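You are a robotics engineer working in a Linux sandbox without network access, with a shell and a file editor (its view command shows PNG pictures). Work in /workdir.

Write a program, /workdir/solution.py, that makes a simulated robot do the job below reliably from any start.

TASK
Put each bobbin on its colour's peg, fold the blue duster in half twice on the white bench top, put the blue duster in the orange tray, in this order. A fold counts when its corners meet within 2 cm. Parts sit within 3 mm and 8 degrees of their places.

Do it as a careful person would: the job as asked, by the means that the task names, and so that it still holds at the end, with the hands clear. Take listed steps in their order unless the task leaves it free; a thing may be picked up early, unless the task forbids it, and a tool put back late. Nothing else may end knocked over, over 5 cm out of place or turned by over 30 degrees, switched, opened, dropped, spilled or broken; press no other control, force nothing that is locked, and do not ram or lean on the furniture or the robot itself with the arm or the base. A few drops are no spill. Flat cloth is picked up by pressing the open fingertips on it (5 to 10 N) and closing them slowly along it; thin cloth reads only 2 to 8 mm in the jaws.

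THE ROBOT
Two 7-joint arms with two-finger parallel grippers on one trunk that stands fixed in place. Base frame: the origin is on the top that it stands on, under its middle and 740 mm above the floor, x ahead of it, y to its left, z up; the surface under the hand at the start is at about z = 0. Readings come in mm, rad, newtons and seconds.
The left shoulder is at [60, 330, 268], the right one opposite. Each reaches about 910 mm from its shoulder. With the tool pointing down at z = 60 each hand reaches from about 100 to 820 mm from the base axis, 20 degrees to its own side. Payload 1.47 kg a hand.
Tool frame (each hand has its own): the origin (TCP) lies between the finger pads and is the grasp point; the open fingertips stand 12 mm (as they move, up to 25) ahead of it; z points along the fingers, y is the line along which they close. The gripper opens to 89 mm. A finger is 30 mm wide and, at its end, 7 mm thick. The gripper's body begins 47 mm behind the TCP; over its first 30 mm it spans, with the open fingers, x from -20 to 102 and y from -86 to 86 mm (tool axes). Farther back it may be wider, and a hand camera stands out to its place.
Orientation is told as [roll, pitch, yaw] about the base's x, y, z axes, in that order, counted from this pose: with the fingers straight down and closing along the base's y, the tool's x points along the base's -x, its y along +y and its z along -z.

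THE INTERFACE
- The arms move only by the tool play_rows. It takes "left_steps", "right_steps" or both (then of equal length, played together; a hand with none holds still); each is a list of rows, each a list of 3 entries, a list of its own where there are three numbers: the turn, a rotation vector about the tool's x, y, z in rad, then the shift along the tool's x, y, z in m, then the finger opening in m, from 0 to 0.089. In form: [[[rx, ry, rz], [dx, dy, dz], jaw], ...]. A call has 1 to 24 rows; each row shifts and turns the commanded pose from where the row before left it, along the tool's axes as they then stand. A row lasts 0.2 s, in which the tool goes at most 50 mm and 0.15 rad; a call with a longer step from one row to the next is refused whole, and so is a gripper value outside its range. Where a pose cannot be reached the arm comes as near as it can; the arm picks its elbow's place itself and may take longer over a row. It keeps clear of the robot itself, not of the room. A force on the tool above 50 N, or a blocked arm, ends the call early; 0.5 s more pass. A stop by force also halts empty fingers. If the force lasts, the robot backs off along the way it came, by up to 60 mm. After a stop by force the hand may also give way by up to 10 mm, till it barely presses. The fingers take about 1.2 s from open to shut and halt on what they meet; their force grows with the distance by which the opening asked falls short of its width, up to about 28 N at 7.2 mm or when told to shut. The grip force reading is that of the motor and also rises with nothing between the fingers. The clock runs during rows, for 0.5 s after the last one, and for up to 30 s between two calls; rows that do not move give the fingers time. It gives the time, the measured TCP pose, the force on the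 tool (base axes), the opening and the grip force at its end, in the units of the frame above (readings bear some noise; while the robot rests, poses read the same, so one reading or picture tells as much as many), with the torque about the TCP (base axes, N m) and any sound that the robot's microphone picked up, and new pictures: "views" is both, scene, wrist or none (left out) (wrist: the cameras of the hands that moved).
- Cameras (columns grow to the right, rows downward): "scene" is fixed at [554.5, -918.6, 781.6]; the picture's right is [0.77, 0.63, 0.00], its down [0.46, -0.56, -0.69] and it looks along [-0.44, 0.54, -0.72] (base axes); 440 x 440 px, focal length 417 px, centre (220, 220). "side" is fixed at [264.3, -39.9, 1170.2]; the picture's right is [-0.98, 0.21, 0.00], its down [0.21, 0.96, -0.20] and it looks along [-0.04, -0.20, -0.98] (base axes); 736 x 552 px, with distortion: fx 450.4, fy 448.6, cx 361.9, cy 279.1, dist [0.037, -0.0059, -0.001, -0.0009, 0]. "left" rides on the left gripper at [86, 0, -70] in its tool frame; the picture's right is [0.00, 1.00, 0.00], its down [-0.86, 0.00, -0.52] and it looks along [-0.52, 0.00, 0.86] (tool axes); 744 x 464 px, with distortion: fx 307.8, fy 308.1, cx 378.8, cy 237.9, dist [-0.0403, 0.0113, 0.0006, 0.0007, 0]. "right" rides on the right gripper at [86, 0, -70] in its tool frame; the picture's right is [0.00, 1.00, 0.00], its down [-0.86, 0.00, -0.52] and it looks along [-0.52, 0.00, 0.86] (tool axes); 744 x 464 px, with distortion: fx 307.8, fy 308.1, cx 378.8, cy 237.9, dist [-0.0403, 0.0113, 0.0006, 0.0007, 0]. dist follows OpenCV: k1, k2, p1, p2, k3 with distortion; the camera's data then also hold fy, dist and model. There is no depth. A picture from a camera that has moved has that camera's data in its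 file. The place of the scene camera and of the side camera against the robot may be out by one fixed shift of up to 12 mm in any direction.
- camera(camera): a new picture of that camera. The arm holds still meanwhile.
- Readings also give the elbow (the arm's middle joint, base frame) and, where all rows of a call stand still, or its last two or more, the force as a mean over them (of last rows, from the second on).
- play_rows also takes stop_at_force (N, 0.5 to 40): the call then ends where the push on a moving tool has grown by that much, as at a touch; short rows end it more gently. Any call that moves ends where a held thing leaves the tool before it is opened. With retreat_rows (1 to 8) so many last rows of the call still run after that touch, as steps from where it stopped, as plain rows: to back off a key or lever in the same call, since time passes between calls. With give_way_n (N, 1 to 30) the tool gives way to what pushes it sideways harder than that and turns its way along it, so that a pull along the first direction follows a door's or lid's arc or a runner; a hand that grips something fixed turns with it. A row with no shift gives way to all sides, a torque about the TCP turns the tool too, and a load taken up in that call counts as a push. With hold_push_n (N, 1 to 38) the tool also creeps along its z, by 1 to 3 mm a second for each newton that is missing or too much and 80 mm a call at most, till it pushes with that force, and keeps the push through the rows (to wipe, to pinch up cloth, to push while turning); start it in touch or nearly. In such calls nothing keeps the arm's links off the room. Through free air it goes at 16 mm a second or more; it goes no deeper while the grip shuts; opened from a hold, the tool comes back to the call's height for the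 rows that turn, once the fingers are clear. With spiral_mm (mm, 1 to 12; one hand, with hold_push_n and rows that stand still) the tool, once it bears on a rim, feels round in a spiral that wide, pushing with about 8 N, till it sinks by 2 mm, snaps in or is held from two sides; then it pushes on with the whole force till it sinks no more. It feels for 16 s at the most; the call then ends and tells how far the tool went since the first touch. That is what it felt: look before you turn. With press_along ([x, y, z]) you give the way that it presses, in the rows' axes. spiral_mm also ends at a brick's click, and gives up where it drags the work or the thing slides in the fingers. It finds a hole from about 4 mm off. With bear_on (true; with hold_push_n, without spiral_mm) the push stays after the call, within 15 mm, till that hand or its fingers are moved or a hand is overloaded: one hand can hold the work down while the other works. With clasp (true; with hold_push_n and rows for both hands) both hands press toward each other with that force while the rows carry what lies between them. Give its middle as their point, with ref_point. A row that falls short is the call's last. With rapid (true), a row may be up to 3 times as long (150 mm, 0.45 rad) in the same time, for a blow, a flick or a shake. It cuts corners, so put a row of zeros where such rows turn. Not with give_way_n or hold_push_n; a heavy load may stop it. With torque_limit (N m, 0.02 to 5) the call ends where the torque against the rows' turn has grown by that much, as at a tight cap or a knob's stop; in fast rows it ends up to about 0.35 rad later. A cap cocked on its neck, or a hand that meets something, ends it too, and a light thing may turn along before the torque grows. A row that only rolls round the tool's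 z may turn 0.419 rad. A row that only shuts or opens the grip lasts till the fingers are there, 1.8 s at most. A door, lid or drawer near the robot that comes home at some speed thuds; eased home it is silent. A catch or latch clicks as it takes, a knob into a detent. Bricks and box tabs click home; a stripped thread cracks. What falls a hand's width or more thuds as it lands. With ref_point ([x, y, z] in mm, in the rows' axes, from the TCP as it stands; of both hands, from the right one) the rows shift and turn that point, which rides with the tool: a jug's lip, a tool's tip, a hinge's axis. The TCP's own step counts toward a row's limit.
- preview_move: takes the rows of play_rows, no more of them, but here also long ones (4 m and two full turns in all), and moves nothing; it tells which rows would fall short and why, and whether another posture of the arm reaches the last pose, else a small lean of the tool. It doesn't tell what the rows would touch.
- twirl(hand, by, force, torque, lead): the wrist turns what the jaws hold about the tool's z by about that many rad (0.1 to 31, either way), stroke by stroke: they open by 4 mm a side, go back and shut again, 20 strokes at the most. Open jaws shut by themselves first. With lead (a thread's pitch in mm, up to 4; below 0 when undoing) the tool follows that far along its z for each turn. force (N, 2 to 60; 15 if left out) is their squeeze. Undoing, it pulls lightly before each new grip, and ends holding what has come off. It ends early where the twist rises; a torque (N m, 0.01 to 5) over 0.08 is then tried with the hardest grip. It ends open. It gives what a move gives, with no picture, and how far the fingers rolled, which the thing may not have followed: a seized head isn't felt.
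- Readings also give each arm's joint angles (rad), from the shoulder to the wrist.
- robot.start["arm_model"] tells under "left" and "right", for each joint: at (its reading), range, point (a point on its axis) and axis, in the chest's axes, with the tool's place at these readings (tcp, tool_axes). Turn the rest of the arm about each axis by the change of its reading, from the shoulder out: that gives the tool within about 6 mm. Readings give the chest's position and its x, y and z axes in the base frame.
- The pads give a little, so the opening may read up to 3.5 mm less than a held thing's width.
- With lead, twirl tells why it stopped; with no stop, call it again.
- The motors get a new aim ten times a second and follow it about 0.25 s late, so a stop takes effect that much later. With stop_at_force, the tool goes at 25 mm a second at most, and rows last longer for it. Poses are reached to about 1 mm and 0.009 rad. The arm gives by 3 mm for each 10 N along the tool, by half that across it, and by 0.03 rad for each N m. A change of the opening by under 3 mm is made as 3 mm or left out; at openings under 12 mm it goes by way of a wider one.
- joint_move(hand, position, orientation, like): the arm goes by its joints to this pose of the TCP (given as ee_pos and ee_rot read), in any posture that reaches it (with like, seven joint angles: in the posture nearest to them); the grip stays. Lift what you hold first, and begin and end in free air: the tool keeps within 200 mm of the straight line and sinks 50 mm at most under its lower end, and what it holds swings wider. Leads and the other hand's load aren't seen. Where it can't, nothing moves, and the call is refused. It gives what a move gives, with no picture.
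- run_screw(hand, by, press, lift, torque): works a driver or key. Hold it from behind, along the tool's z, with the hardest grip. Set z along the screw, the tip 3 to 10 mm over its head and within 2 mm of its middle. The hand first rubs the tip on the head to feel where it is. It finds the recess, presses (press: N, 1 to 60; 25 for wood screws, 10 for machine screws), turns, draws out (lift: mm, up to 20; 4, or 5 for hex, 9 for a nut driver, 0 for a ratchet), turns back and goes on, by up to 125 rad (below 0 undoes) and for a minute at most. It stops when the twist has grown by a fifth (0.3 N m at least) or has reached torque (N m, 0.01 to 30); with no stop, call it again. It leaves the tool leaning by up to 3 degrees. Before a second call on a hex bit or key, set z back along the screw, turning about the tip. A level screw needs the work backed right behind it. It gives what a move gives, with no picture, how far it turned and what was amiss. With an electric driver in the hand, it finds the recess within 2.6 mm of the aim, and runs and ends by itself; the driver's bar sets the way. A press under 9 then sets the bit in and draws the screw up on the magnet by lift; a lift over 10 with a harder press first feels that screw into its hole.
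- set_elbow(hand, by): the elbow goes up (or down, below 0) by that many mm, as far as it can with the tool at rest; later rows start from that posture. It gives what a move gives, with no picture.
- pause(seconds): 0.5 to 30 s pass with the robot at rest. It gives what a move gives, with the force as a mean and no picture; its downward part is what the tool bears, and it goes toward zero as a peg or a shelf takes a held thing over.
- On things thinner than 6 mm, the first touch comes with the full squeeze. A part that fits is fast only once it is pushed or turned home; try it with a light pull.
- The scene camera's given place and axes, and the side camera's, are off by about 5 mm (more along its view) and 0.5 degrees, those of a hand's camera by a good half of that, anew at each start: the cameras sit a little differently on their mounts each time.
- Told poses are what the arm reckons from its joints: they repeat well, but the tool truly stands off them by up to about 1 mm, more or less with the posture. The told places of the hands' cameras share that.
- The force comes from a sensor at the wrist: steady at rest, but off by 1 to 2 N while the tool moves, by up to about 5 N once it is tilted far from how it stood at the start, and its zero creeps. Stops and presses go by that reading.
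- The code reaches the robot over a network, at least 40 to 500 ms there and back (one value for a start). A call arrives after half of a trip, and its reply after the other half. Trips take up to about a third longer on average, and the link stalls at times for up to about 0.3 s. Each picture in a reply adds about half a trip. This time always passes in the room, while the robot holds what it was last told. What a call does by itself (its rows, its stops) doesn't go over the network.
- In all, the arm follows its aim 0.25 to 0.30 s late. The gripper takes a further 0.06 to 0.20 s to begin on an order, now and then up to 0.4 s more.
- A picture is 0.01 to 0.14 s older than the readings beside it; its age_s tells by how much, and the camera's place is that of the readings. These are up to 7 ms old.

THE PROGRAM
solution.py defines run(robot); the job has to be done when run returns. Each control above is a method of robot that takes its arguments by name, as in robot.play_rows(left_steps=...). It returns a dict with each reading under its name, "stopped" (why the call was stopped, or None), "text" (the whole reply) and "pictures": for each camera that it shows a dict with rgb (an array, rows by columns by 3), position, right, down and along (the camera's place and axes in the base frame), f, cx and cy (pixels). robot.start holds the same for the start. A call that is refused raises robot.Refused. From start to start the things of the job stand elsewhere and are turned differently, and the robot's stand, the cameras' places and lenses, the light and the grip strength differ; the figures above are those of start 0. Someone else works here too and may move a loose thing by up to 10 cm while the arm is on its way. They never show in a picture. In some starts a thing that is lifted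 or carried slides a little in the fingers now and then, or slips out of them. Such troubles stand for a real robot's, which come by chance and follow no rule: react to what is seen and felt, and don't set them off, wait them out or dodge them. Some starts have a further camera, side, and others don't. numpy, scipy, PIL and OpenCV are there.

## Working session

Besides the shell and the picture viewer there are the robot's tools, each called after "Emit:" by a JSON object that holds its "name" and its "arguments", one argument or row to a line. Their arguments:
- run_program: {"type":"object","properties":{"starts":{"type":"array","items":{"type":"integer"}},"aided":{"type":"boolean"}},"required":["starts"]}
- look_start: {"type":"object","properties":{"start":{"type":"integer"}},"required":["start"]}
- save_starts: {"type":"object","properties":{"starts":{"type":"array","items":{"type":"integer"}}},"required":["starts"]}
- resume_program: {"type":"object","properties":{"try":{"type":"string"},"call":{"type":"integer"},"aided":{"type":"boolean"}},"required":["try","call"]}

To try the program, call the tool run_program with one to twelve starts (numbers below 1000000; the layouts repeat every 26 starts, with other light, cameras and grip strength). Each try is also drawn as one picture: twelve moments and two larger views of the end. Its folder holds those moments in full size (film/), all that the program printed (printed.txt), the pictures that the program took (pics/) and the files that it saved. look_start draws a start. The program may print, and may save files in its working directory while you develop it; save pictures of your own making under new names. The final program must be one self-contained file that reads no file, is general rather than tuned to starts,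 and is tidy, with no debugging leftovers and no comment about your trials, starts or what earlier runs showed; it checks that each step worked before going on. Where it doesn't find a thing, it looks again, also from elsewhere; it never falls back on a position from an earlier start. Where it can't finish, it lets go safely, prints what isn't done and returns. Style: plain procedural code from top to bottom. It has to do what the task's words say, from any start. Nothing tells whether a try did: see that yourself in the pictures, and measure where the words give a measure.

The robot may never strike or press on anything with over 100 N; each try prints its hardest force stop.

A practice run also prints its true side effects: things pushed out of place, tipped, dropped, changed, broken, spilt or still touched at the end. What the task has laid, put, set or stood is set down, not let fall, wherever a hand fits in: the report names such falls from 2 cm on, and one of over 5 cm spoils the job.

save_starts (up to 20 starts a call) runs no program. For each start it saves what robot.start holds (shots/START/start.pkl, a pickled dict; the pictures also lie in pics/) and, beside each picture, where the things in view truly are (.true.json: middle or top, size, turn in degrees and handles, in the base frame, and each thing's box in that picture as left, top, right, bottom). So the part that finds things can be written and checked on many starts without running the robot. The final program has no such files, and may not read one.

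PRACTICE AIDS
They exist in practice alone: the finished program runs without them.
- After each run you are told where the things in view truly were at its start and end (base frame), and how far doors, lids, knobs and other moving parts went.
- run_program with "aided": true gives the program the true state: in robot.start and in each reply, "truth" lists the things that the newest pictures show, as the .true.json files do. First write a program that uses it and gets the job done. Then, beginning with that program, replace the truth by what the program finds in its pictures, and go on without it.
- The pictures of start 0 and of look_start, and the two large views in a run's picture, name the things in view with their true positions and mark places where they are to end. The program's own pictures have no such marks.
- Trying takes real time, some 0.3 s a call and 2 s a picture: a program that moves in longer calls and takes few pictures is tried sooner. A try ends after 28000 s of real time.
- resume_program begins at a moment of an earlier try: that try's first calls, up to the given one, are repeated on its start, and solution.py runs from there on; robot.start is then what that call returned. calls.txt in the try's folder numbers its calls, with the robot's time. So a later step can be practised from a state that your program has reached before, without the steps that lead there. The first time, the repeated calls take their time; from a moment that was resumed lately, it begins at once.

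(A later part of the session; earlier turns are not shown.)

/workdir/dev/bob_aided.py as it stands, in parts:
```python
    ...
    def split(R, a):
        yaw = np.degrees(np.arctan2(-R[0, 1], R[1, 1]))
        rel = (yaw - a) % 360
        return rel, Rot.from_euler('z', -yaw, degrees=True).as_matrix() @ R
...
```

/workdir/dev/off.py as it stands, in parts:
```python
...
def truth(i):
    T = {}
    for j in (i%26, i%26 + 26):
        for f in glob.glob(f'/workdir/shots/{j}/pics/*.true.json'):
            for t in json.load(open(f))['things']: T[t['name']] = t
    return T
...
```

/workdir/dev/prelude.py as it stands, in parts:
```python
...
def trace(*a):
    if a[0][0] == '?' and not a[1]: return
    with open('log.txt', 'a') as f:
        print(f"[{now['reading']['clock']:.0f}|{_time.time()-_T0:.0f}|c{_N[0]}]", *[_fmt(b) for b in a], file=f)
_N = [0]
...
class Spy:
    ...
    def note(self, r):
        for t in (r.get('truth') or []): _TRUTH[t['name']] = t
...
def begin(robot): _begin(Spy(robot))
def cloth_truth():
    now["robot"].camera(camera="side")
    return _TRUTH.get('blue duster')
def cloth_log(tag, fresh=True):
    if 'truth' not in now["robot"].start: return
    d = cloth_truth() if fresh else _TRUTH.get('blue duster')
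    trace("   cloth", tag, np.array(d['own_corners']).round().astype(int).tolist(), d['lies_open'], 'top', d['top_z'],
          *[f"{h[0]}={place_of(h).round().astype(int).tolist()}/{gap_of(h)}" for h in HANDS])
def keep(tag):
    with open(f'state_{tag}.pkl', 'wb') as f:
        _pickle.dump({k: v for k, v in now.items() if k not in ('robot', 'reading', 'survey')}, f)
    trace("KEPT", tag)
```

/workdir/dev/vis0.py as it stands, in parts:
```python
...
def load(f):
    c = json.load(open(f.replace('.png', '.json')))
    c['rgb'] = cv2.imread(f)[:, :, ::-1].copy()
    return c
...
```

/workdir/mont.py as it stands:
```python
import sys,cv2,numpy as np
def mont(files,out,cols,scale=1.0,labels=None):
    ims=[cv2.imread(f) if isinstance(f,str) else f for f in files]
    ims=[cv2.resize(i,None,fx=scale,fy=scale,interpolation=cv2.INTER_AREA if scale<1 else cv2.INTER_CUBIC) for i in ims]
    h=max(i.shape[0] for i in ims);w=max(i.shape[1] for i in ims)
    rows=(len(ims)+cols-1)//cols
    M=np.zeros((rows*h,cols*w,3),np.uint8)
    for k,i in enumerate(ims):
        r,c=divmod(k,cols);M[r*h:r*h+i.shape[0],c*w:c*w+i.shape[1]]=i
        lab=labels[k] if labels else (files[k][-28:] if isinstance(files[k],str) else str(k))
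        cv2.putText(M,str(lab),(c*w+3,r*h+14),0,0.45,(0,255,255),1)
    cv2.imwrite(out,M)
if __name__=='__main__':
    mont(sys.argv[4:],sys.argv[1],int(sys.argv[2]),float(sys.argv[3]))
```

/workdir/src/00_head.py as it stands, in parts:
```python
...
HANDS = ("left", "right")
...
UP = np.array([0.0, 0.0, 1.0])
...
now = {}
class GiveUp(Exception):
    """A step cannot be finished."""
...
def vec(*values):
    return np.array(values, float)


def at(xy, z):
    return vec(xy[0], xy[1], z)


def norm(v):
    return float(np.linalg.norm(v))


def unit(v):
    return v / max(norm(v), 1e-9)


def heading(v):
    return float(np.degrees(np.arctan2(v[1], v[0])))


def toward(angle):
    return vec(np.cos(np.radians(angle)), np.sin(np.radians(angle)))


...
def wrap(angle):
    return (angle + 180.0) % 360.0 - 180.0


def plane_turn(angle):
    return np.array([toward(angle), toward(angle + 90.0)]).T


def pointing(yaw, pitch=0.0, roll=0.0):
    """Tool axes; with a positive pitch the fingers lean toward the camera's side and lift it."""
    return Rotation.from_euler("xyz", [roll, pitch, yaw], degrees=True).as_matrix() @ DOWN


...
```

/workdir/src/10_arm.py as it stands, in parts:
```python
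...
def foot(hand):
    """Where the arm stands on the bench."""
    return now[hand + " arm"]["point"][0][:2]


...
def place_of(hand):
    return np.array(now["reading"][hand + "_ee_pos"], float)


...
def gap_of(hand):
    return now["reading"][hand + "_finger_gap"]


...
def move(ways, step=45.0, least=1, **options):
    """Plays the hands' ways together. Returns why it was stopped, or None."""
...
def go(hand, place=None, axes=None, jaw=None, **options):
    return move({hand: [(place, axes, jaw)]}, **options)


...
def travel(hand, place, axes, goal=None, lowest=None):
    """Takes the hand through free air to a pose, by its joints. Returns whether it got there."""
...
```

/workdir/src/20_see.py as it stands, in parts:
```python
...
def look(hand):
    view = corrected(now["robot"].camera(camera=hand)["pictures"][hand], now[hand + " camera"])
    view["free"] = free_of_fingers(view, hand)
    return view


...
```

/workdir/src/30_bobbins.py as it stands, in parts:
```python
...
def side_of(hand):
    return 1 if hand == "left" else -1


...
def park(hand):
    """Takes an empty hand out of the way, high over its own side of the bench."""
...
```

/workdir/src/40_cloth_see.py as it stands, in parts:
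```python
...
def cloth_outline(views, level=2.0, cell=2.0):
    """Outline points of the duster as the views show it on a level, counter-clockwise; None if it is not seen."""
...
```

```bash
cd /workdir && cat src/40_cloth_see.py src/90_main.py dev/prelude.py dev/e5.py build.py dev/off.py
```

```text
# ---------------------------------------------------------------- the duster in pictures

def cloth_outline(views, level=2.0, cell=2.0):
    """Outline points of the duster as the views show it on a level, counter-clockwise; None if it is not seen."""
    xy = grid((-100, -800), (now["front"] + 120, 700), cell)
    blue, bare = np.zeros(xy.shape[:2], bool), np.zeros(xy.shape[:2], bool)
    for view in views:
        colours, seen = sample(view, xy, level)
        red, green, shade = np.moveaxis(np.log(np.maximum(balanced(view, colours), 0.02)), -1, 0)
        here = seen & (shade - red > 0.2) & (shade - green > 0.1)
        here = cv2.morphologyEx(here.astype(np.uint8), cv2.MORPH_CLOSE, cv2.getStructuringElement(cv2.MORPH_ELLIPSE, (5, 5))) > 0
        blue, bare = blue | here, bare | (seen & ~here)
    blue &= ~bare & (np.linalg.norm(xy, axis=2) > 60) & ~on_holder(xy)
    contours = cv2.findContours(blue.astype(np.uint8), cv2.RETR_EXTERNAL, cv2.CHAIN_APPROX_NONE)[0]
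    contour = max(contours, key=cv2.contourArea, default=None)
    if contour is None or cv2.contourArea(contour) * cell ** 2 < 4000:
        return None
    outline = xy[contour[:, 0, 1], contour[:, 0, 0]]
    return outline if cv2.contourArea(outline.astype(np.float32), True) > 0 else outline[::-1]


def middle_of(outline):
    moments = cv2.moments(outline.astype(np.float32))
    return vec(moments["m10"], moments["m01"]) / moments["m00"]


# ---------------------------------------------------------------- the job

def begin(robot):
    now.clear()
    now.update({"robot": robot, "reading": robot.start, "front": 500.0, "seated": [], "failed": []})
    read_arm_model(robot.start)
    for hand in HANDS:
        now[hand + " jaw"], now[hand + " camera"] = min(gap_of(hand), OPEN), np.zeros(6)


def run(robot):
    begin(robot)
    try:
        put_bobbins(survey())
    except GiveUp as reason:
        trace("GAVE UP", reason)
        print("Not done:", reason)


import time as _time, pickle as _pickle
np.set_printoptions(precision=1, suppress=True, linewidth=200)
_T0 = _time.time()
def _fmt(a):
    if isinstance(a, (float, np.floating)): return f"{a:.2f}"
    if isinstance(a, (tuple, list)): return "(" + ", ".join(_fmt(b) for b in a) + ")"
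    if isinstance(a, dict): return "{" + ", ".join(f"{k}: {_fmt(b)}" for k, b in a.items()) + "}"
    return str(a)
def trace(*a):
    if a[0][0] == '?' and not a[1]: return
    with open('log.txt', 'a') as f:
        print(f"[{now['reading']['clock']:.0f}|{_time.time()-_T0:.0f}|c{_N[0]}]", *[_fmt(b) for b in a], file=f)
_N = [0]
_TRUTH = {}
class Spy:
    def __init__(self, robot): self.r = robot; self.start = robot.start; self.Refused = robot.Refused; self.note(robot.start)
    def note(self, r):
        for t in (r.get('truth') or []): _TRUTH[t['name']] = t
    def __getattr__(self, name):
        f = getattr(self.r, name)
        def g(*a, **k):
            _N[0] += 1
            r = f(*a, **k); self.note(r); return r
        return g
def truth_log(tag, colour):
    t = _TRUTH.get(colour + ' wire bobbin')
    if t: trace("   truth", tag, t['centre'], t.get('tilt'), "peg", peg_of(colour), "H", _TRUTH['bobbin holder']['centre'], _TRUTH['bobbin holder']['yaw'])
_begin = begin
def begin(robot): _begin(Spy(robot))
def cloth_truth():
    now["robot"].camera(camera="side")
    return _TRUTH.get('blue duster')
def cloth_log(tag, fresh=True):
    if 'truth' not in now["robot"].start: return
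    d = cloth_truth() if fresh else _TRUTH.get('blue duster')
    trace("   cloth", tag, np.array(d['own_corners']).round().astype(int).tolist(), d['lies_open'], 'top', d['top_z'],
          *[f"{h[0]}={place_of(h).round().astype(int).tolist()}/{gap_of(h)}" for h in HANDS])
def keep(tag):
    with open(f'state_{tag}.pkl', 'wb') as f:
        _pickle.dump({k: v for k, v in now.items() if k not in ('robot', 'reading', 'survey')}, f)
    trace("KEPT", tag)
def find_tray(view):
    xy = grid((0, -800), (now["front"], 800), 3.0)
    colours, seen = sample(view, xy, TRAY_RIM)
    m = (colour_fit(balanced(view, colours), "copper") * seen > 0.4).astype(np.uint8)
    c = max(cv2.findContours(m, cv2.RETR_EXTERNAL, cv2.CHAIN_APPROX_NONE)[0], key=cv2.contourArea)
    return cv2.minAreaRect(xy[c[:, 0, 1], c[:, 0, 0]].astype(np.float32))

def overview(hand, xy, z=400):
    for zz, yaw in ((z, 180), (z, heading(xy - foot(hand)) + 180), (z - 80, heading(xy - foot(hand)) + 180)):
        axes = pointing(yaw, 15)
        if travel(hand, at(xy - 45 * toward(yaw - 180), zz), axes):
            return look(hand)
    raise GiveUp("no overview")

def nearest_yaw(hand, xy, closing):
    out = heading(xy - foot(hand)) + 180
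    return min((heading(closing) + 90, heading(closing) - 90), key=lambda y: abs(wrap(y - out)))

def pinch(hand, xy, closing, jaw=60.0, push=7, top=90, rows=10):
    axes = pointing(nearest_yaw(hand, xy, closing))
    go(hand, jaw=jaw)
    if not travel(hand, at(xy, 130), axes): raise GiveUp("no way to pinch")
    go(hand, at(xy, top), axes)
    look(hand)
    go(hand, at(xy, 10), axes, step=5, stop_at_force=3)
    z = place_of(hand)[2]
    go(hand, least=3, hold_push_n=push)
    go(hand, jaw=0.0, least=rows, hold_push_n=push)
    z2, g = place_of(hand)[2], gap_of(hand)
    go(hand, at(xy, 70), axes)
    look(hand)
    trace("pinch", hand, xy, "touch", z, z2, "gap", g, gap_of(hand))
    return gap_of(hand) > 1.0

def carry_axes(hand, place):
    pitch = np.interp(place[2], (150, 600), (0, 60))
    return pointing(heading(place[:2] - foot(hand)) + 180, pitch)

def drag_lay(hand, first, direction, length, laid):
    top = length + 70
    mid = at((place_of(hand)[:2] + first) / 2, 330)
    way = [(p, carry_axes(hand, p), None) for p in (mid, at(first, top))]
    trace("lift", move({hand: way}, step=35))
    now["reading"] = now["robot"].pause(seconds=1.5)
    cloth_log("hanging")
    points = [at(first, length + 15)] + [at(first + direction * s, length + 15 - max(s - 30, 0) * 0.97 - 0) for s in np.linspace(60, laid, 4)]
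    points = [at(p, max(p[2], 45)) for p in points]
    trace("lay", move({hand: [(p, carry_axes(hand, p), None) for p in points]}, step=30))
    cloth_log("laid")

def tip_of(outline, direction):
    tip = outline[(outline @ direction).argmax()]
    near = outline[np.linalg.norm(outline - tip, axis=1) < 60]
    return tip, unit(near.mean(axis=0) - tip)

def cloth_stage():
    view = overview("right", vec(330, -150))
    outline = cloth_outline([view])
    tray = find_tray(view); trace("tray", tray)
    tray_y = _TRUTH['cloth tray']['top'][1] if 'cloth tray' in _TRUTH else _TRUTH['orange tray']['centre'][1]
    x = now["front"] - 130
    y_tip = min(tray_y - 136 - 40, 80)
    park("right")
    cloth_log("heap")
    keep("heap")
    for k in range(3):
        view = overview("left", middle_of(outline))
        outline = cloth_outline([view])
        tip, inward = tip_of(outline, toward(60 + 50 * k))
        if pinch("left", tip + 25 * inward, inward, 60): break
    drag_lay("left", vec(x, y_tip - 250), vec(0, 1), 500, 330)
    for k in range(3):
        go("right", jaw=OPEN)
        view = overview("right", vec(x, y_tip - 250), 300)
        outline = cloth_outline([view])
        tip, inward = tip_of(outline, vec(0, -1))
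        trace("tip", tip, inward)
        if pinch("right", tip + 22 * inward, inward, 60, top=60): break
    cloth_log("pinched")
    go("left", at(place_of("left")[:2] + (0, -120), 120))
    go("left", jaw=OPEN); rise("left", 250); park("left")
    drag_lay("right", vec(x, y_tip), vec(0, -1), 511, 540)
    view = overview("left", vec(x, y_tip - 200), 330)
    keep("laid")

def run(robot):
    begin(robot)
    try:
        hand = survey()
        put_bobbins(hand)
        go(hand, jaw=OPEN)
        keep("bobbins")
        cloth_stage()
    except GiveUp as reason:
        trace("GAVE UP", reason)
        print("Not done:", reason)
import sys, glob, re
src = ''.join(open(f).read() for f in sorted(glob.glob('/workdir/src/*.py')))
if sys.argv[1:] == ['final']:
    import ast
    drop = set()
    for node in ast.walk(ast.parse(src)):
        if isinstance(node, ast.Expr) and isinstance(node.value, ast.Call) and getattr(node.value.func, 'id', '') in ('trace', 'truth_log', 'keep', 'cloth_log'):
            drop |= set(range(node.lineno, node.end_lineno + 1))
    src = ''.join(l for i, l in enumerate(src.splitlines(True), 1) if i not in drop)
else:
    src += open('/workdir/dev/prelude.py').read() + ''.join('\n' + open(f).read() for f in sys.argv[1:])
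compile(src, 'solution.py', 'exec')
open('/workdir/solution.py', 'w').write(src)
print(len(src.splitlines()), 'lines')
import sys, glob, json, pickle, os
src=''.join(open(f).read() for f in sorted(glob.glob('/workdir/src/*.py')))
def trace(*a): print(*a)
exec(src)
np.set_printoptions(precision=2,suppress=True,linewidth=200)
read_arm_model(pickle.load(open('/workdir/shots/0/start.pkl','rb')))
now['front']=500.0
def truth(i):
    T = {}
    for j in (i%26, i%26 + 26):
        for f in glob.glob(f'/workdir/shots/{j}/pics/*.true.json'):
            for t in json.load(open(f))['things']: T[t['name']] = t
    return T
def loadview(f, gap=89, corr=np.zeros(6)):
    c = json.load(open(f.replace('.png', '.json')))
    c['rgb'] = cv2.imread(f)[:, :, ::-1].copy()
    v = corrected(c, corr)
    if 'scene' in f or 'side' in f:
        v['free']=np.full(c['rgb'].shape[:2],255,np.uint8); return v
    cam=np.array([[0,1,0],[-0.8554,0,-0.518],[-0.518,0,0.8554]]).T
    R=v['frame']@cam.T; p=v['place']-R@[86,0,-70]
    now['reading']={'right_ee_pos':p,'right_ee_rot':Rotation.from_matrix(R@DOWN).as_euler('xyz'),'right_finger_gap':gap}
    v['free']=free_of_fingers(v,'right'); v['tcp']=p; v['tool']=R
    return v
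sys.path.insert(0,'/workdir')
from mont import mont
```

```bash
cd /workdir && ls runs runs/008_start10 && cat runs/008_start10/calls.txt | tail -60 && grep -h -A0 "cloth\|KEPT\|pinch" runs/008_start10/log.txt && python3 - <<'E'
import json,glob
for f in glob.glob('shots/10/pics/*.true.json'):
    for t in json.load(open(f))['things']:
        if 'duster' in t['name'] or 'tray' in t['name']: print(f, t)
E
```

```text
runs:
003_start0
004_start1
004_start16
004_start18
004_start20
004_start3
004_start8
005_start0
006_start10
006_start15
006_start22
006_start24
006_start3
006_start4
007_start0
007_start1
007_start10
007_start15
007_start22
007_start24
007_start3
007_start4
008_start0
008_start10
008_start11
008_start22
008_start24
008_start3

runs/008_start10:
calls.txt
film
film.png
log.txt
pics
printed.txt
solution.py
state_bobbins.pkl
state_heap.pkl
state_laid.pkl
123 168.0 s preview_move
124 168.3 s camera
125 169.3 s play_rows
126 169.4 s camera
127 172.5 s play_rows
128 174.2 s play_rows
129 175.5 s play_rows
130 175.6 s camera
131 177.2 s play_rows
132 179.3 s joint_move
133 181.4 s joint_move
134 183.5 s joint_move
135 183.6 s camera
136 185.9 s joint_move
137 187.9 s joint_move
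138 188.0 s camera
139 189.9 s joint_move
140 192.4 s joint_move
141 192.6 s camera
142 195.0 s play_rows
143 197.2 s joint_move
144 198.0 s play_rows
145 198.2 s camera
146 202.2 s play_rows
147 203.5 s play_rows
148 208.2 s play_rows
149 209.2 s play_rows
150 209.3 s camera
151 213.3 s play_rows
152 215.6 s pause
153 215.8 s camera
154 220.6 s play_rows
155 220.7 s camera
156 221.7 s play_rows
157 223.5 s joint_move
158 225.4 s joint_move
159 225.6 s camera
160 227.2 s play_rows
161 229.3 s joint_move
162 230.4 s play_rows
163 230.6 s camera
164 233.4 s play_rows
165 234.6 s play_rows
166 239.1 s play_rows
167 240.1 s play_rows
168 240.2 s camera
169 240.4 s camera
170 242.0 s play_rows
171 244.1 s play_rows
172 245.0 s play_rows
173 247.1 s joint_move
174 251.0 s play_rows
175 253.2 s pause
176 253.3 s camera
177 258.9 s play_rows
178 260.7 s play_rows
179 260.9 s camera
180 263.5 s joint_move
181 265.9 s joint_move
182 266.1 s camera
[177|257|c131] KEPT bobbins
--
[188|268|c138]    cloth heap ((311, -86, 1), (261, 19, 3), (400, -87, 1), (354, -229, 1)) 0.23 top 70.00 l=[379, 446, 400]/88.8 r=[380, -447, 400]/88.8
[188|268|c138] KEPT heap
[209|306|c150] pinch left [430.3 -33.6] touch 23.80 27.30 gap 4.10 3.60
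--
[216|327|c153]    cloth hanging ((436, -163, 167), (419, -174, 285), (413, -220, 544), (389, -212, 299)) 0.09 top 606.00 l=[386, -170, 570]/3.6 r=[380, -446, 400]/88.8
--
[221|344|c155]    cloth laid ((423, -31, 7), (338, 154, 5), (412, 145, 165), (334, 51, 11)) 0.20 top 244.00 l=[386, 161, 224]/3.6 r=[380, -446, 400]/88.8
--
[240|417|c168] pinch right [407.1  -4.2] touch 22.30 25.80 gap 2.90 2.90
[240|420|c169]    cloth pinched ((421, -6, 41), (337, 154, 5), (412, 145, 165), (335, 31, 13)) 0.21 top 244.00 l=[386, 160, 224]/3.6 r=[406, -6, 65]/2.9
--
[253|473|c176]    cloth hanging ((403, 102, 580), (361, 13, 217), (403, 143, 71), (389, 169, 259)) 0.10 top 592.00 l=[379, 446, 400]/88.3 r=[384, 80, 580]/2.9
--
[261|497|c179]    cloth laid ((398, -469, 23), (335, -267, 1), (425, 28, 1), (478, -196, 16)) 0.37 top 42.00 l=[379, 446, 400]/88.3 r=[384, -463, 47]/2.9
[266|512|c182] KEPT laid
shots/10/pics/000_side.true.json {'name': 'blue duster', 'centre': [339.0, -68.0, 20.0], 'corners': [[477.0, -99.0, 4.0], [284.0, 42.0, 40.0], [250.0, -60.0, 1.0], [354.0, -229.0, 1.0]], 'top_z': 70.0, 'own_corners': [[311.0, -86.0, 1.0], [261.0, 19.0, 3.0], [400.0, -87.0, 1.0], [354.0, -229.0, 1.0]], 'lies_open': 0.23, 'box': [361, 227, 487, 365]}
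shots/10/pics/000_side.true.json {'name': 'cloth tray', 'top': [310.0, 275.0, 4.0], 'size': [266.0, 266.0], 'yaw': 90.0}
shots/10/pics/000_side.true.json {'name': 'orange tray', 'centre': [310.0, 275.0, 14.0], 'size': [272.0, 272.0, 28.0], 'yaw': 90.0, 'tilt': 0, 'foot_top_z': [0.0, 28.0], 'box': [487, 106, 687, 253]}
shots/10/pics/000_scene.true.json {'name': 'blue duster', 'centre': [339.0, -68.0, 20.0], 'corners': [[477.0, -99.0, 4.0], [284.0, 42.0, 40.0], [250.0, -60.0, 1.0], [354.0, -229.0, 1.0]], 'top_z': 70.0, 'own_corners': [[311.0, -86.0, 1.0], [261.0, 19.0, 3.0], [400.0, -87.0, 1.0], [354.0, -229.0, 1.0]], 'lies_open': 0.23, 'box': [252, 221, 330, 285]}
shots/10/pics/000_scene.true.json {'name': 'cloth tray', 'top': [310.0, 275.0, 4.0], 'size': [266.0, 266.0], 'yaw': 90.0}
shots/10/pics/000_scene.true.json {'name': 'orange tray', 'centre': [310.0, 275.0, 14.0], 'size': [272.0, 272.0, 28.0], 'yaw': 90.0, 'tilt': 0, 'foot_top_z': [0.0, 28.0], 'box': [326, 188, 435, 255]}
shots/10/pics/000_right.true.json {'name': 'blue duster', 'centre': [339.0, -68.0, 20.0], 'corners': [[477.0, -99.0, 4.0], [284.0, 42.0, 40.0], [250.0, -60.0, 1.0], [354.0, -229.0, 1.0]], 'top_z': 70.0, 'own_corners': [[311.0, -86.0, 1.0], [261.0, 19.0, 3.0], [400.0, -87.0, 1.0], [354.0, -229.0, 1.0]], 'lies_open': 0.23, 'box': [705, 314, 765, 395]}
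shots/10/pics/000_right.true.json {'name': 'cloth tray', 'top': [310.0, 275.0, 4.0], 'size': [266.0, 266.0], 'yaw': 90.0}
shots/10/pics/000_right.true.json {'name': 'orange tray', 'centre': [310.0, 275.0, 14.0], 'size': [272.0, 272.0, 28.0], 'yaw': 90.0, 'tilt': 0, 'foot_top_z': [0.0, 28.0]}
shots/10/pics/000_left.true.json {'name': 'blue duster', 'centre': [339.0, -68.0, 20.0], 'corners': [[477.0, -99.0, 4.0], [284.0, 42.0, 40.0], [250.0, -60.0, 1.0], [354.0, -229.0, 1.0]], 'top_z': 70.0, 'own_corners': [[311.0, -86.0, 1.0], [261.0, 19.0, 3.0], [400.0, -87.0, 1.0], [354.0, -229.0, 1.0]], 'lies_open': 0.23, 'box': [170, -4, 460, 175]}
shots/10/pics/000_left.true.json {'name': 'cloth tray', 'top': [310.0, 275.0, 4.0], 'size': [266.0, 266.0], 'yaw': 90.0}
shots/10/pics/000_left.true.json {'name': 'orange tray', 'centre': [310.0, 275.0, 14.0], 'size': [272.0, 272.0, 28.0], 'yaw': 90.0, 'tilt': 0, 'foot_top_z': [0.0, 28.0], 'box': [568, -3, 766, 152]}
```

View /workdir/start0/pics/000_side.png

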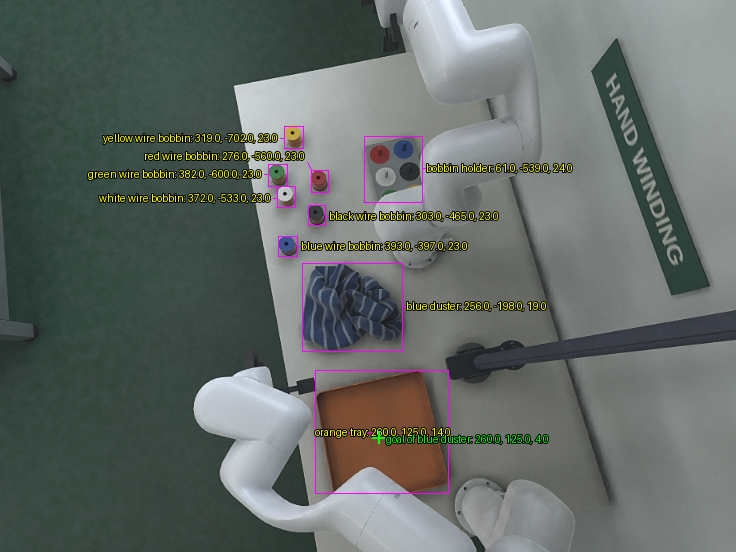

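```bash
cd /workdir && cat > dev/t7.py <<'E'
exec(open('/workdir/dev/off.py').read())
for i in range(26):
    T=truth(i)
    h=T['bobbin holder']; t=T['orange tray']; d=T['blue duster']
    c=np.array(h['centre'][:2]); R=plane_turn(h['yaw'])
    s=np.array(h['size'][:2])/2
    cs=np.array([c+R@(s*k) for k in ((1,1),(1,-1),(-1,1),(-1,-1))])
    others=[(n,[int(v) for v in x.get('centre',[0,0])[:2]]) for n,x in T.items() if 'bobbin' not in n and 'tray' not in n and 'duster' not in n and 'peg' not in n]
    print(i,'tray',t['centre'][:2],'duster',d['centre'][:2],'holder x',int(cs[:,0].min()),int(cs[:,0].max()),'y',int(cs[:,1].min()),int(cs[:,1].max()),others)
E
python3 dev/t7.py
```

```text
0 tray [260.0, 125.0] duster [256.0, -198.0] holder x -10 132 y -644 -433 [('white bench top', [0, 0])]
1 tray [260.0, 125.0] duster [262.0, -216.0] holder x -92 154 y -716 -469 [('white bench top', [0, 0])]
2 tray [260.0, 125.0] duster [264.0, -238.0] holder x -69 153 y -698 -449 [('white bench top', [0, 0])]
3 tray [260.0, 125.0] duster [302.0, -249.0] holder x -94 144 y -642 -391 [('white bench top', [0, 0])]
4 tray [310.0, 275.0] duster [353.0, -66.0] holder x 40 279 y -640 -391 [('white bench top', [0, 0])]
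5 tray [310.0, 175.0] duster [319.0, -166.0] holder x 0 251 y -638 -405 [('white bench top', [0, 0])]
6 tray [310.0, 175.0] duster [370.0, -168.0] holder x -20 150 y -688 -461 [('white bench top', [0, 0])]
7 tray [260.0, 125.0] duster [237.0, -260.0] holder x -35 213 y -741 -500 []
8 tray [260.0, 125.0] duster [299.0, -272.0] holder x -54 194 y -611 -392 [('white bench top', [0, 0])]
9 tray [260.0, 125.0] duster [237.0, -256.0] holder x -19 147 y -754 -529 []
10 tray [310.0, 275.0] duster [339.0, -68.0] holder x -26 224 y -641 -404 [('white bench top', [0, 0])]
11 tray [310.0, 275.0] duster [326.0, -79.0] holder x 112 337 y -686 -435 [('white bench top', [0, 0])]
12 tray [260.0, 125.0] duster [321.0, -204.0] holder x -75 111 y -671 -436 [('white bench top', [0, 0])]
13 tray [310.0, 175.0] duster [277.0, -180.0] holder x -8 194 y -685 -442 [('white bench top', [0, 0])]
14 tray [310.0, 175.0] duster [322.0, -200.0] holder x 111 258 y -680 -467 [('white bench top', [0, 0])]Traceback (most recent call last):
  File "/workdir/dev/t7.py", line 4, in <module>
    h=T['bobbin holder']; t=T['orange tray']; d=T['blue duster']
                            ~^^^^^^^^^^^^^^^
KeyError: 'orange tray'
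```

```bash
cd /workdir && ls runs/008_start10/pics | tail -12; python3 mont.py v/a.png 3 0.8 runs/008_start10/pics/*{168,176,179,182}_*.png runs/008_start22/pics/$(ls runs/008_start22/pics | grep png | tail -1)  runs/008_start24/pics/$(ls runs/008_start24/pics | grep png | tail -1) 2>&1 | tail -3
```

```text
192_right.json
192_right.png
198_right.json
198_right.png
199_side.json
199_side.png
207_side.json
207_side.png
211_side.json
211_side.png
214_left.json
214_left.png
         ~~~~~~~~~~^^^^^^^^^^^^^^^^^^^^^^^^^^^^^^^^^^^^^^^^^^^^^^^^^^^^^^^^^^^^^^^^^^^^^^^^^^^^^^^^^^^^^^^
cv2.error: OpenCV(4.12.0) /io/opencv/modules/imgproc/src/resize.cpp:4208: error: (-215:Assertion failed) !ssize.empty() in function 'resize'
```

```bash
cd /workdir && sed -i "s/t=T\['orange tray'\]/t=T.get('orange tray',{'centre':[0,0]})/" dev/t7.py && python3 dev/t7.py | tail -11; P=runs/008_start10/pics; python3 mont.py v/a.png 2 1.0 $P/207_side.png $P/211_side.png $P/214_left.png runs/008_start22/pics/$(ls runs/008_start22/pics | grep png | tail -1)
```

```text
15 tray [0, 0] duster [350.0, 18.0] holder x -70 144 y -247 -96 [('white bench top', [0, 0])]
16 tray [260.0, 125.0] duster [304.0, -204.0] holder x -45 145 y -662 -423 [('white bench top', [0, 0])]
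17 tray [310.0, 175.0] duster [325.0, -198.0] holder x 72 261 y -660 -423 [('white bench top', [0, 0])]
18 tray [310.0, 175.0] duster [298.0, -154.0] holder x 34 191 y -685 -466 [('white bench top', [0, 0])]
19 tray [260.0, 125.0] duster [325.0, -230.0] holder x -71 123 y -695 -456 [('white bench top', [0, 0])]
20 tray [260.0, 125.0] duster [287.0, -224.0] holder x -68 174 y -634 -433 [('white bench top', [0, 0])]
21 tray [260.0, 125.0] duster [228.0, -220.0] holder x -104 144 y -644 -425 [('white bench top', [0, 0])]
22 tray [310.0, 175.0] duster [344.0, -152.0] holder x -31 201 y -698 -447 [('white bench top', [0, 0])]
23 tray [310.0, 175.0] duster [248.0, -192.0] holder x -55 189 y -603 -396 [('white bench top', [0, 0])]
24 tray [310.0, 475.0] duster [355.0, 122.0] holder x 77 298 y -195 -34 [('white bench top', [0, 0])]
25 tray [310.0, 175.0] duster [291.0, -176.0] holder x 25 274 y -681 -460 [('white bench top', [0, 0])]
```

View /workdir/v/a.png

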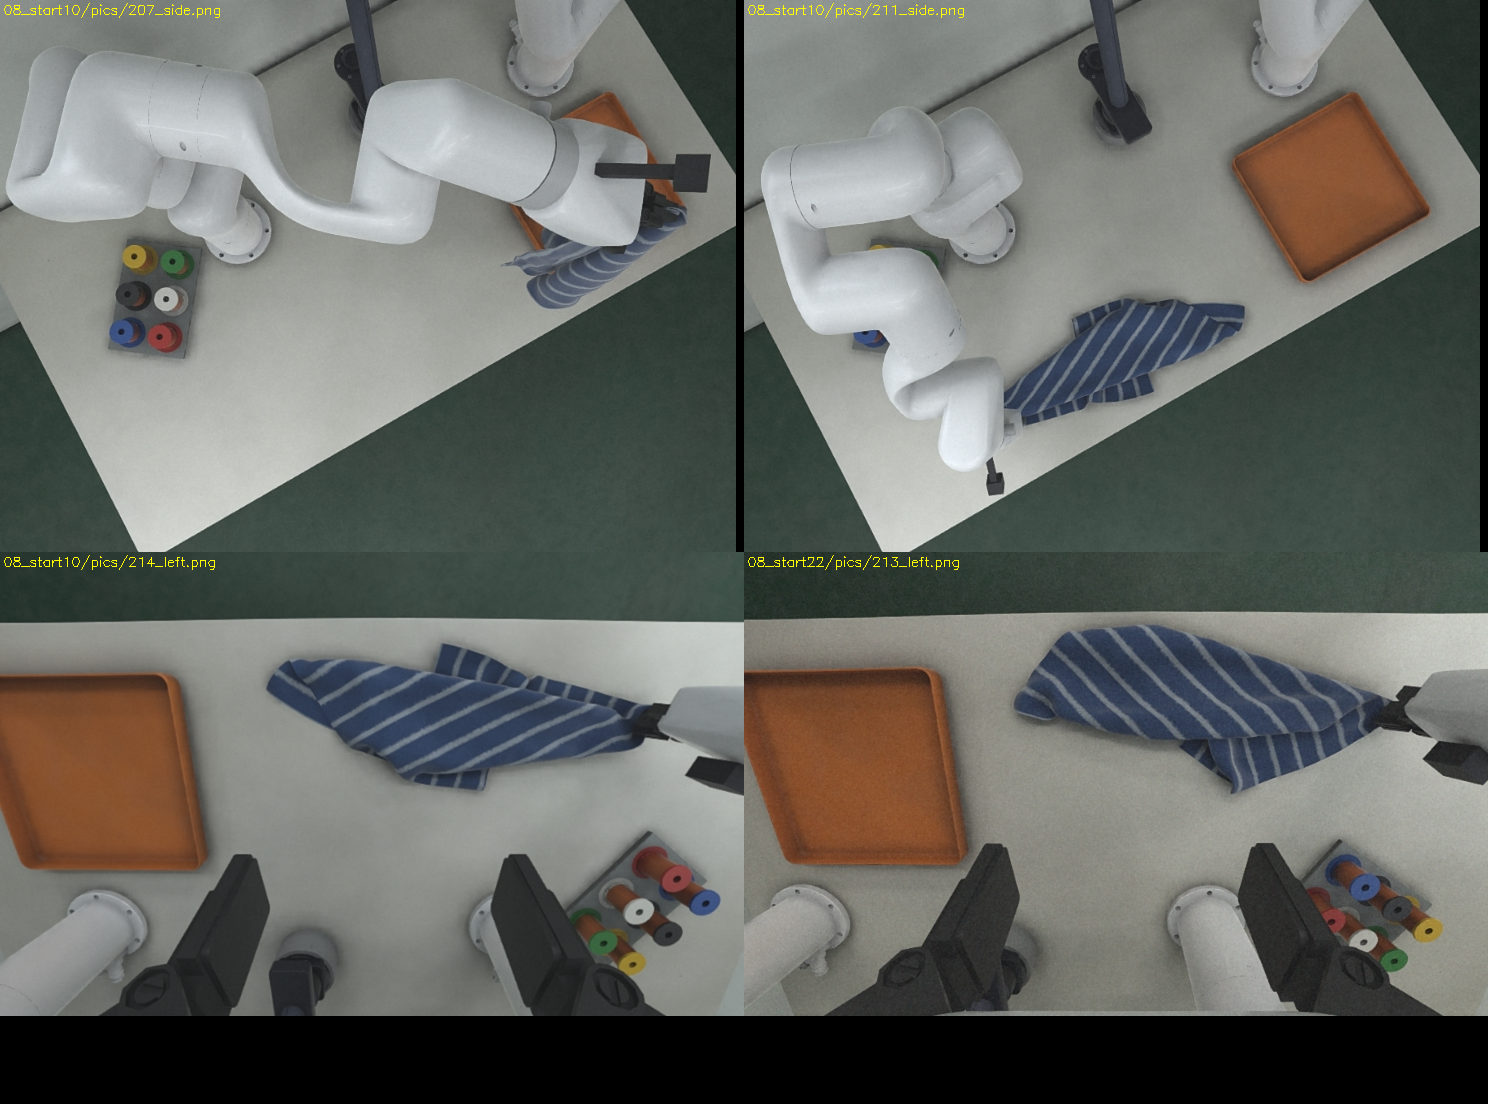

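```bash
cd /workdir && python3 - <<'E'
import re
p=open('dev/prelude.py').read()
p=p.replace("""            _N[0] += 1
            r = f(*a, **k); self.note(r); return r
""","""            r = f(*a, **k); _N[0] += 1; self.note(r)
            if r.get('stopped') and ('stop_at_force' not in k or 'ouch' not in str(r['stopped'])):
                trace("STOPPED", name, r['stopped'], r.get('left_ee_pos'), r.get('left_contact_force'), r.get('right_ee_pos'), r.get('right_contact_force'))
            if 'clock' in r: _CLOCK[0] = r['clock']
            return r
""").replace("_N = [0]\n","_N = [0]\n_CLOCK = [0]\n_STATES = []\n")
p=p.replace("""        _pickle.dump({k: v for k, v in now.items() if k not in ('robot', 'reading', 'survey')}, f)
    trace("KEPT", tag)""","""        _pickle.dump({'_clock': _CLOCK[0], '_tag': tag, **{k: v for k, v in now.items() if k not in ('robot', 'reading', 'survey')}}, f)
    trace("KEPT", tag, _CLOCK[0])
def restore():
    import base64, zlib
    clock = now['reading']['clock']
    if clock < 1: return None
    states = [_pickle.loads(zlib.decompress(base64.b64decode(s))) for s in _STATES]
    state = min(states, key=lambda s: abs(s['_clock'] - clock))
    trace("RESTORED", state['_tag'], state['_clock'], clock)
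    now.update({k: v for k, v in state.items() if k[0] != '_'})
    return state['_tag']""")
open('dev/prelude.py','w').write(p)
b=open('build.py').read()
b=b.replace("""+ ''.join('\\n' + open(f).read() for f in sys.argv[1:])
""","""+ ''.join('\\n' + open(f).read() for f in sys.argv[1:] if f.endswith('.py'))
    import pickle, zlib, base64, os
    for f in sys.argv[1:]:
        if f.endswith('.pkl'):
            s = pickle.load(open(f, 'rb')); s.pop('room', None)
            calls = [l.split() for l in open(os.path.dirname(f) + '/calls.txt') if l[0].isdigit()]
            if '_clock' not in s:
                tag = os.path.basename(f)[6:-4]
                line = [l for l in open(os.path.dirname(f) + '/log.txt') if 'KEPT ' + tag in l][0]
                t = float(line[1:].split('|')[0])
                s['_tag'], s['_clock'] = tag, max(float(c[1]) for c in calls if float(c[1]) < t + 0.8)
            print(f, 'call', [(c[0], c[1], c[3]) for c in calls if abs(float(c[1]) - s['_clock']) < 0.25])
            src += '_STATES.append(%r)\\n' % base64.b64encode(zlib.compress(pickle.dumps(s))).decode()
""")
open('build.py','w').write(b)
E
for s in 22 24 11; do echo == $s; grep -h "cloth\|KEPT\|pinch" runs/008_start$s/log.txt | tail -5; done; head -3 runs/008_start10/calls.txt; cat runs/008_start24/printed.txt | tail -8
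```

```text
== 22
[266|420|c167] pinch right [ 416.8 -179.2] touch 23.10 26.50 gap 2.70 2.70
[266|423|c168]    cloth pinched ((429, -175, 69), (333, 13, 1), (402, 67, 148), (400, 15, 1)) 0.21 top 230.00 l=[382, 80, 225]/3.5 r=[417, -180, 67]/2.7
[281|470|c175]    cloth hanging ((383, 3, 593), (444, -43, 245), (423, 75, 67), (390, 43, 229)) 0.09 top 593.00 l=[379, 446, 400]/88.8 r=[380, -1, 581]/2.7
[289|494|c178]    cloth laid ((396, -546, 46), (414, -280, 4), (394, -52, 3), (342, -272, 1)) 0.40 top 46.00 l=[379, 446, 400]/88.8 r=[384, -540, 44]/2.7
[295|511|c181] KEPT laid
== 24
[223|387|c160] pinch right [356.4 -72.3] touch 23.80 27.50 gap 4.50 4.50
[223|389|c161]    cloth pinched ((357, -76, 50), (293, 159, 1), (432, 170, 140), (413, -37, 3)) 0.24 top 227.00 l=[389, 159, 224]/2.4 r=[354, -75, 66]/4.5
[237|439|c168]    cloth hanging ((398, 91, 574), (437, 167, 243), (389, 124, 81), (416, 65, 283)) 0.10 top 590.00 l=[380, 447, 401]/88.5 r=[388, 79, 581]/3.9
[244|467|c171]    cloth laid ((390, -464, 31), (428, -175, 1), (395, 9, 3), (426, -284, 1)) 0.49 top 56.00 l=[380, 447, 401]/88.5 r=[388, -462, 48]/3.9
[248|481|c174] KEPT laid
== 11
[291|465|c201] pinch right [400.9  -6. ] touch 22.50 26.00 gap 1.70 1.70
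[291|467|c202]    cloth pinched ((397, -3, 39), (310, 156, 5), (399, 155, 172), (397, 22, 17)) 0.18 top 241.00 l=[382, 160, 224]/3.6 r=[399, -8, 66]/1.7
[305|512|c209]    cloth hanging ((397, 96, 564), (349, 65, 206), (386, 157, 64), (328, 158, 240)) 0.09 top 590.00 l=[379, 446, 400]/88.8 r=[380, 83, 580]/1.7
[312|537|c212]    cloth laid ((378, -460, 21), (339, -197, 6), (498, 25, 1), (294, -148, 1)) 0.37 top 39.00 l=[379, 446, 400]/88.8 r=[382, -461, 46]/1.7
[317|548|c215] KEPT laid
1 3.5 s joint_move
2 5.5 s joint_move
3 7.4 s joint_move
```

```bash
cd /workdir && cat > dev/e6.py <<'E'
def overview(hand, xy, z=400):
    for zz, yaw in ((z, 180), (z, heading(xy - foot(hand)) + 180), (z - 80, heading(xy - foot(hand)) + 180)):
        axes = pointing(yaw, 15)
        if travel(hand, at(xy - 45 * toward(yaw - 180), zz), axes):
            return look(hand)
    raise GiveUp("no overview")

def nearest_yaw(hand, xy, closing):
    out = heading(xy - foot(hand)) + 180
    return min((heading(closing) + 90, heading(closing) - 90), key=lambda y: abs(wrap(y - out)))

def pinch(hand, xy, closing, jaw=60.0, push=7, top=60, rows=10, lift=50):
    axes = pointing(nearest_yaw(hand, xy, closing))
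    go(hand, jaw=jaw)
    if not travel(hand, at(xy, 130), axes): raise GiveUp("no way to pinch")
    go(hand, at(xy, top), axes)
    look(hand)
    go(hand, at(xy, 10), axes, step=5, stop_at_force=3)
    z = place_of(hand)[2]
    go(hand, least=3, hold_push_n=push)
    go(hand, jaw=0.0, least=rows, hold_push_n=push)
    z2, g = place_of(hand)[2], gap_of(hand)
    go(hand, at(xy, lift), axes)
    look(hand)
    trace("pinch", hand, xy, "touch", z, z2, "gap", g, gap_of(hand))
    return gap_of(hand) > 1.0

def forces():
    return [np.array(now["reading"][h + "_contact_force"]) for h in HANDS]

def both(x, yc, half, z, yaws, lean=0):
    return {h: (vec(x, yc + side_of(h) * half, z), Rotation.from_euler("y", lean, degrees=True).as_matrix() @ pointing(yaws[h]), None) for h in HANDS}

def play(poses, **o):
    r = move({h: [p[h] for p in poses] for h in HANDS}, **o)
    trace("play", r, place_of("left"), place_of("right"), forces())
    return r

def scene():
    now["robot"].camera(camera="scene")

def hang_and_lay(front, yc, halves):
    yaws = {h: nearest_yaw(h, vec(front - 100, yc + side_of(h) * 170), vec(1, 0)) for h in HANDS}
    x = front - 110
    mid = (place_of("left") + place_of("right")) / 2
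    start = {h: (at(mid + 0.85 * (place_of(h) - mid), 200), None, None) for h in HANDS}
    play([start, both(x, yc, halves[0], 420, yaws)], step=35)
    now["reading"] = now["robot"].pause(seconds=1.0)
    cloth_log("hang"); scene()
    for half in halves[1:]:
        play([both(x, yc, half, 420, yaws)], step=5)
        now["reading"] = now["robot"].pause(seconds=0.5)
        f = forces()
        trace("stretch", half, f)
        if f[1][1] - f[0][1] > 4: break
    cloth_log("taut"); scene(); look("left"); look("right")
    return yaws, half

def cloth_stage():
    front = 500.0; yc = -100.0
    corners = np.array(cloth_truth()['own_corners'])
    held = np.linalg.norm(corners - place_of("right"), axis=1).argmin()
    side = max((corners[(held + k) % 4] for k in (1, 3)), key=lambda c: c[0])
    view = overview("left", vec(380, -150), 330)
    outline = cloth_outline([view])
    tip = outline[np.linalg.norm(outline - side[:2], axis=1).argmin()]
    inward = unit(outline[np.linalg.norm(outline - tip, axis=1) < 30].mean(axis=0) - tip)
    trace("tip", tip, side, inward)
    pinch("left", tip + 22 * inward, inward)
    cloth_log("pinched")
    yaws, half = hang_and_lay(front, yc, [130, 145, 155, 162, 168, 174, 180, 186])
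    half -= 5
    play([both(front - 30, yc, half, 420, yaws)], step=20)
    now["reading"] = now["robot"].pause(seconds=1.0)
    cloth_log("over")
    play([both(front - 30, yc, half, 385, yaws), both(front - 130, yc, half, 290, yaws), both(front - 260, yc, half, 170, yaws)], step=20)
    cloth_log("half"); scene(); look("left"); look("right")
    play([both(front - 200, yc, half, 100, yaws), both(front - 190, yc, half, 35, yaws)], step=20)
    move({h: [(None, None, 60.0)] for h in HANDS})
    move({h: [(at(place_of(h), 200), None, None)] for h in HANDS})
    cloth_log("released"); scene()
    park("left")
    overview("right", vec(front - 130, yc), 380)
    keep("part")

def run(robot):
    begin(robot)
    restore()
    try:
        cloth_stage()
    except GiveUp as reason:
        trace("GAVE UP", reason)
E
python3 build.py dev/e6.py runs/008_start{10,22,24,11}/state_laid.pkl
```

```text
runs/008_start10/state_laid.pkl call [('181', '265.9', 'joint_move'), ('182', '266.1', 'camera')]
runs/008_start22/state_laid.pkl call [('181', '294.9', 'camera')]
runs/008_start24/state_laid.pkl call [('173', '247.8', 'joint_move'), ('174', '248.0', 'camera')]
runs/008_start11/state_laid.pkl call [('214', '317.2', 'joint_move'), ('215', '317.4', 'camera')]
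1188 lines
```

Emit:
{"name": "resume_program", "arguments": {
  "try": "008_start10",
  "call": 182,
  "aided": true
}}

```text
start 10: the program ran to its end; ended at 334 s after 51 calls; force stops 0; side effects: none; picture: runs/009_start10/film.png
truly, at the start (base frame, mm): bobbin holder middle [99.0, -523.0, 24.0], turned 143.0 degrees; red wire bobbin middle [211.0, -331.0, 23.0], turned -127.0 degrees; white wire bobbin middle [402.0, -315.0, 23.0], turned -165.0 degrees; green wire bobbin middle [321.0, -304.0, 23.0], turned 60.0 degrees; blue wire bobbin middle [301.0, -411.0, 23.0], turned -99.0 degrees; black wire bobbin middle [431.0, -456.0, 23.0], turned -1.0 degrees; yellow wire bobbin middle [343.0, -569.0, 23.0], turned -167.0 degrees; blue duster middle [339.0, -68.0, 20.0], its own corners [[311.0, -86.0, 1.0], [261.0, 19.0, 3.0], [400.0, -87.0, 1.0], [354.0, -229.0, 1.0]], 23% lying open; white bench top top [160.0, -110.0, 0.0], turned 90.0 degrees; cloth tray top [310.0, 275.0, 4.0], turned 90.0 degrees; orange tray middle [310.0, 275.0, 14.0], turned 90.0 degrees
truly, at the end (base frame, mm): bobbin holder middle [99.0, -523.0, 24.0], turned 143.0 degrees; red wire bobbin middle [173.0, -536.0, 33.0], turned 156.0 degrees; white wire bobbin middle [119.0, -495.0, 33.0], turned 122.0 degrees; green wire bobbin middle [65.0, -454.0, 33.0], turned -49.0 degrees; blue wire bobbin middle [132.0, -590.0, 33.0], turned -155.0 degrees; black wire bobbin middle [78.0, -550.0, 33.0], turned -68.0 degrees; yellow wire bobbin middle [24.0, -509.0, 33.0], turned 132.0 degrees; blue duster middle [392.0, -290.0, 12.0], its own corners [[319.0, -267.0, 6.0], [497.0, -306.0, 23.0], [354.0, -150.0, 1.0], [489.0, -207.0, 22.0]], 27%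 lying open; white bench top top [160.0, -110.0, 0.0], turned 90.0 degrees; cloth tray top [310.0, 275.0, 4.0], turned 90.0 degrees; orange tray middle [310.0, 275.0, 14.0], turned 90.0 degrees
```

Emit:
{"name": "resume_program", "arguments": {
  "try": "008_start22",
  "call": 181,
  "aided": true
}}

```text
start 22: the program ran to its end; ended at 387 s after 55 calls; force stops 0; side effects: none; picture: runs/010_start22/film.png
truly, at the start (base frame, mm): bobbin holder middle [85.0, -573.0, 24.0], turned -124.0 degrees; red wire bobbin middle [313.0, -521.0, 23.0], turned 109.0 degrees; white wire bobbin middle [447.0, -532.0, 23.0], turned 90.0 degrees; green wire bobbin middle [170.0, -367.0, 23.0], turned -73.0 degrees; blue wire bobbin middle [449.0, -712.0, 23.0], turned -104.0 degrees; black wire bobbin middle [392.0, -593.0, 23.0], turned 82.0 degrees; yellow wire bobbin middle [460.0, -636.0, 23.0], turned -7.0 degrees; blue duster middle [344.0, -152.0, 21.0], its own corners [[330.0, -182.0, 1.0], [218.0, -113.0, 1.0], [418.0, -135.0, 1.0], [458.0, -275.0, 9.0]], 24% lying open; white bench top top [160.0, -210.0, 0.0], turned 90.0 degrees; cloth tray top [310.0, 175.0, 4.0], turned 90.0 degrees; orange tray middle [310.0, 175.0, 14.0], turned 90.0 degrees
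truly, at the end (base frame, mm): bobbin holder middle [86.0, -573.0, 24.0], turned -124.0 degrees; red wire bobbin middle [95.0, -498.0, 33.0], turned 68.0 degrees; white wire bobbin middle [57.0, -554.0, 33.0], turned 11.0 degrees; green wire bobbin middle [20.0, -610.0, 33.0], turned -137.0 degrees; blue wire bobbin middle [151.0, -535.0, 33.0], turned -111.0 degrees; black wire bobbin middle [114.0, -592.0, 33.0], turned 42.0 degrees; yellow wire bobbin middle [76.0, -648.0, 33.0], turned -56.0 degrees; blue duster middle [400.0, -259.0, 15.0], its own corners [[312.0, -305.0, 40.0], [489.0, -295.0, 17.0], [375.0, -87.0, 1.0], [457.0, -376.0, 1.0]], 32% lying open; white bench top top [160.0, -210.0, 0.0], turned 90.0 degrees; cloth tray top [310.0, 175.0, 4.0], turned 90.0 degrees
```

```bash
ls /workdir/runs | tail -3
```

```text
008_start3
009_start10
010_start22
```

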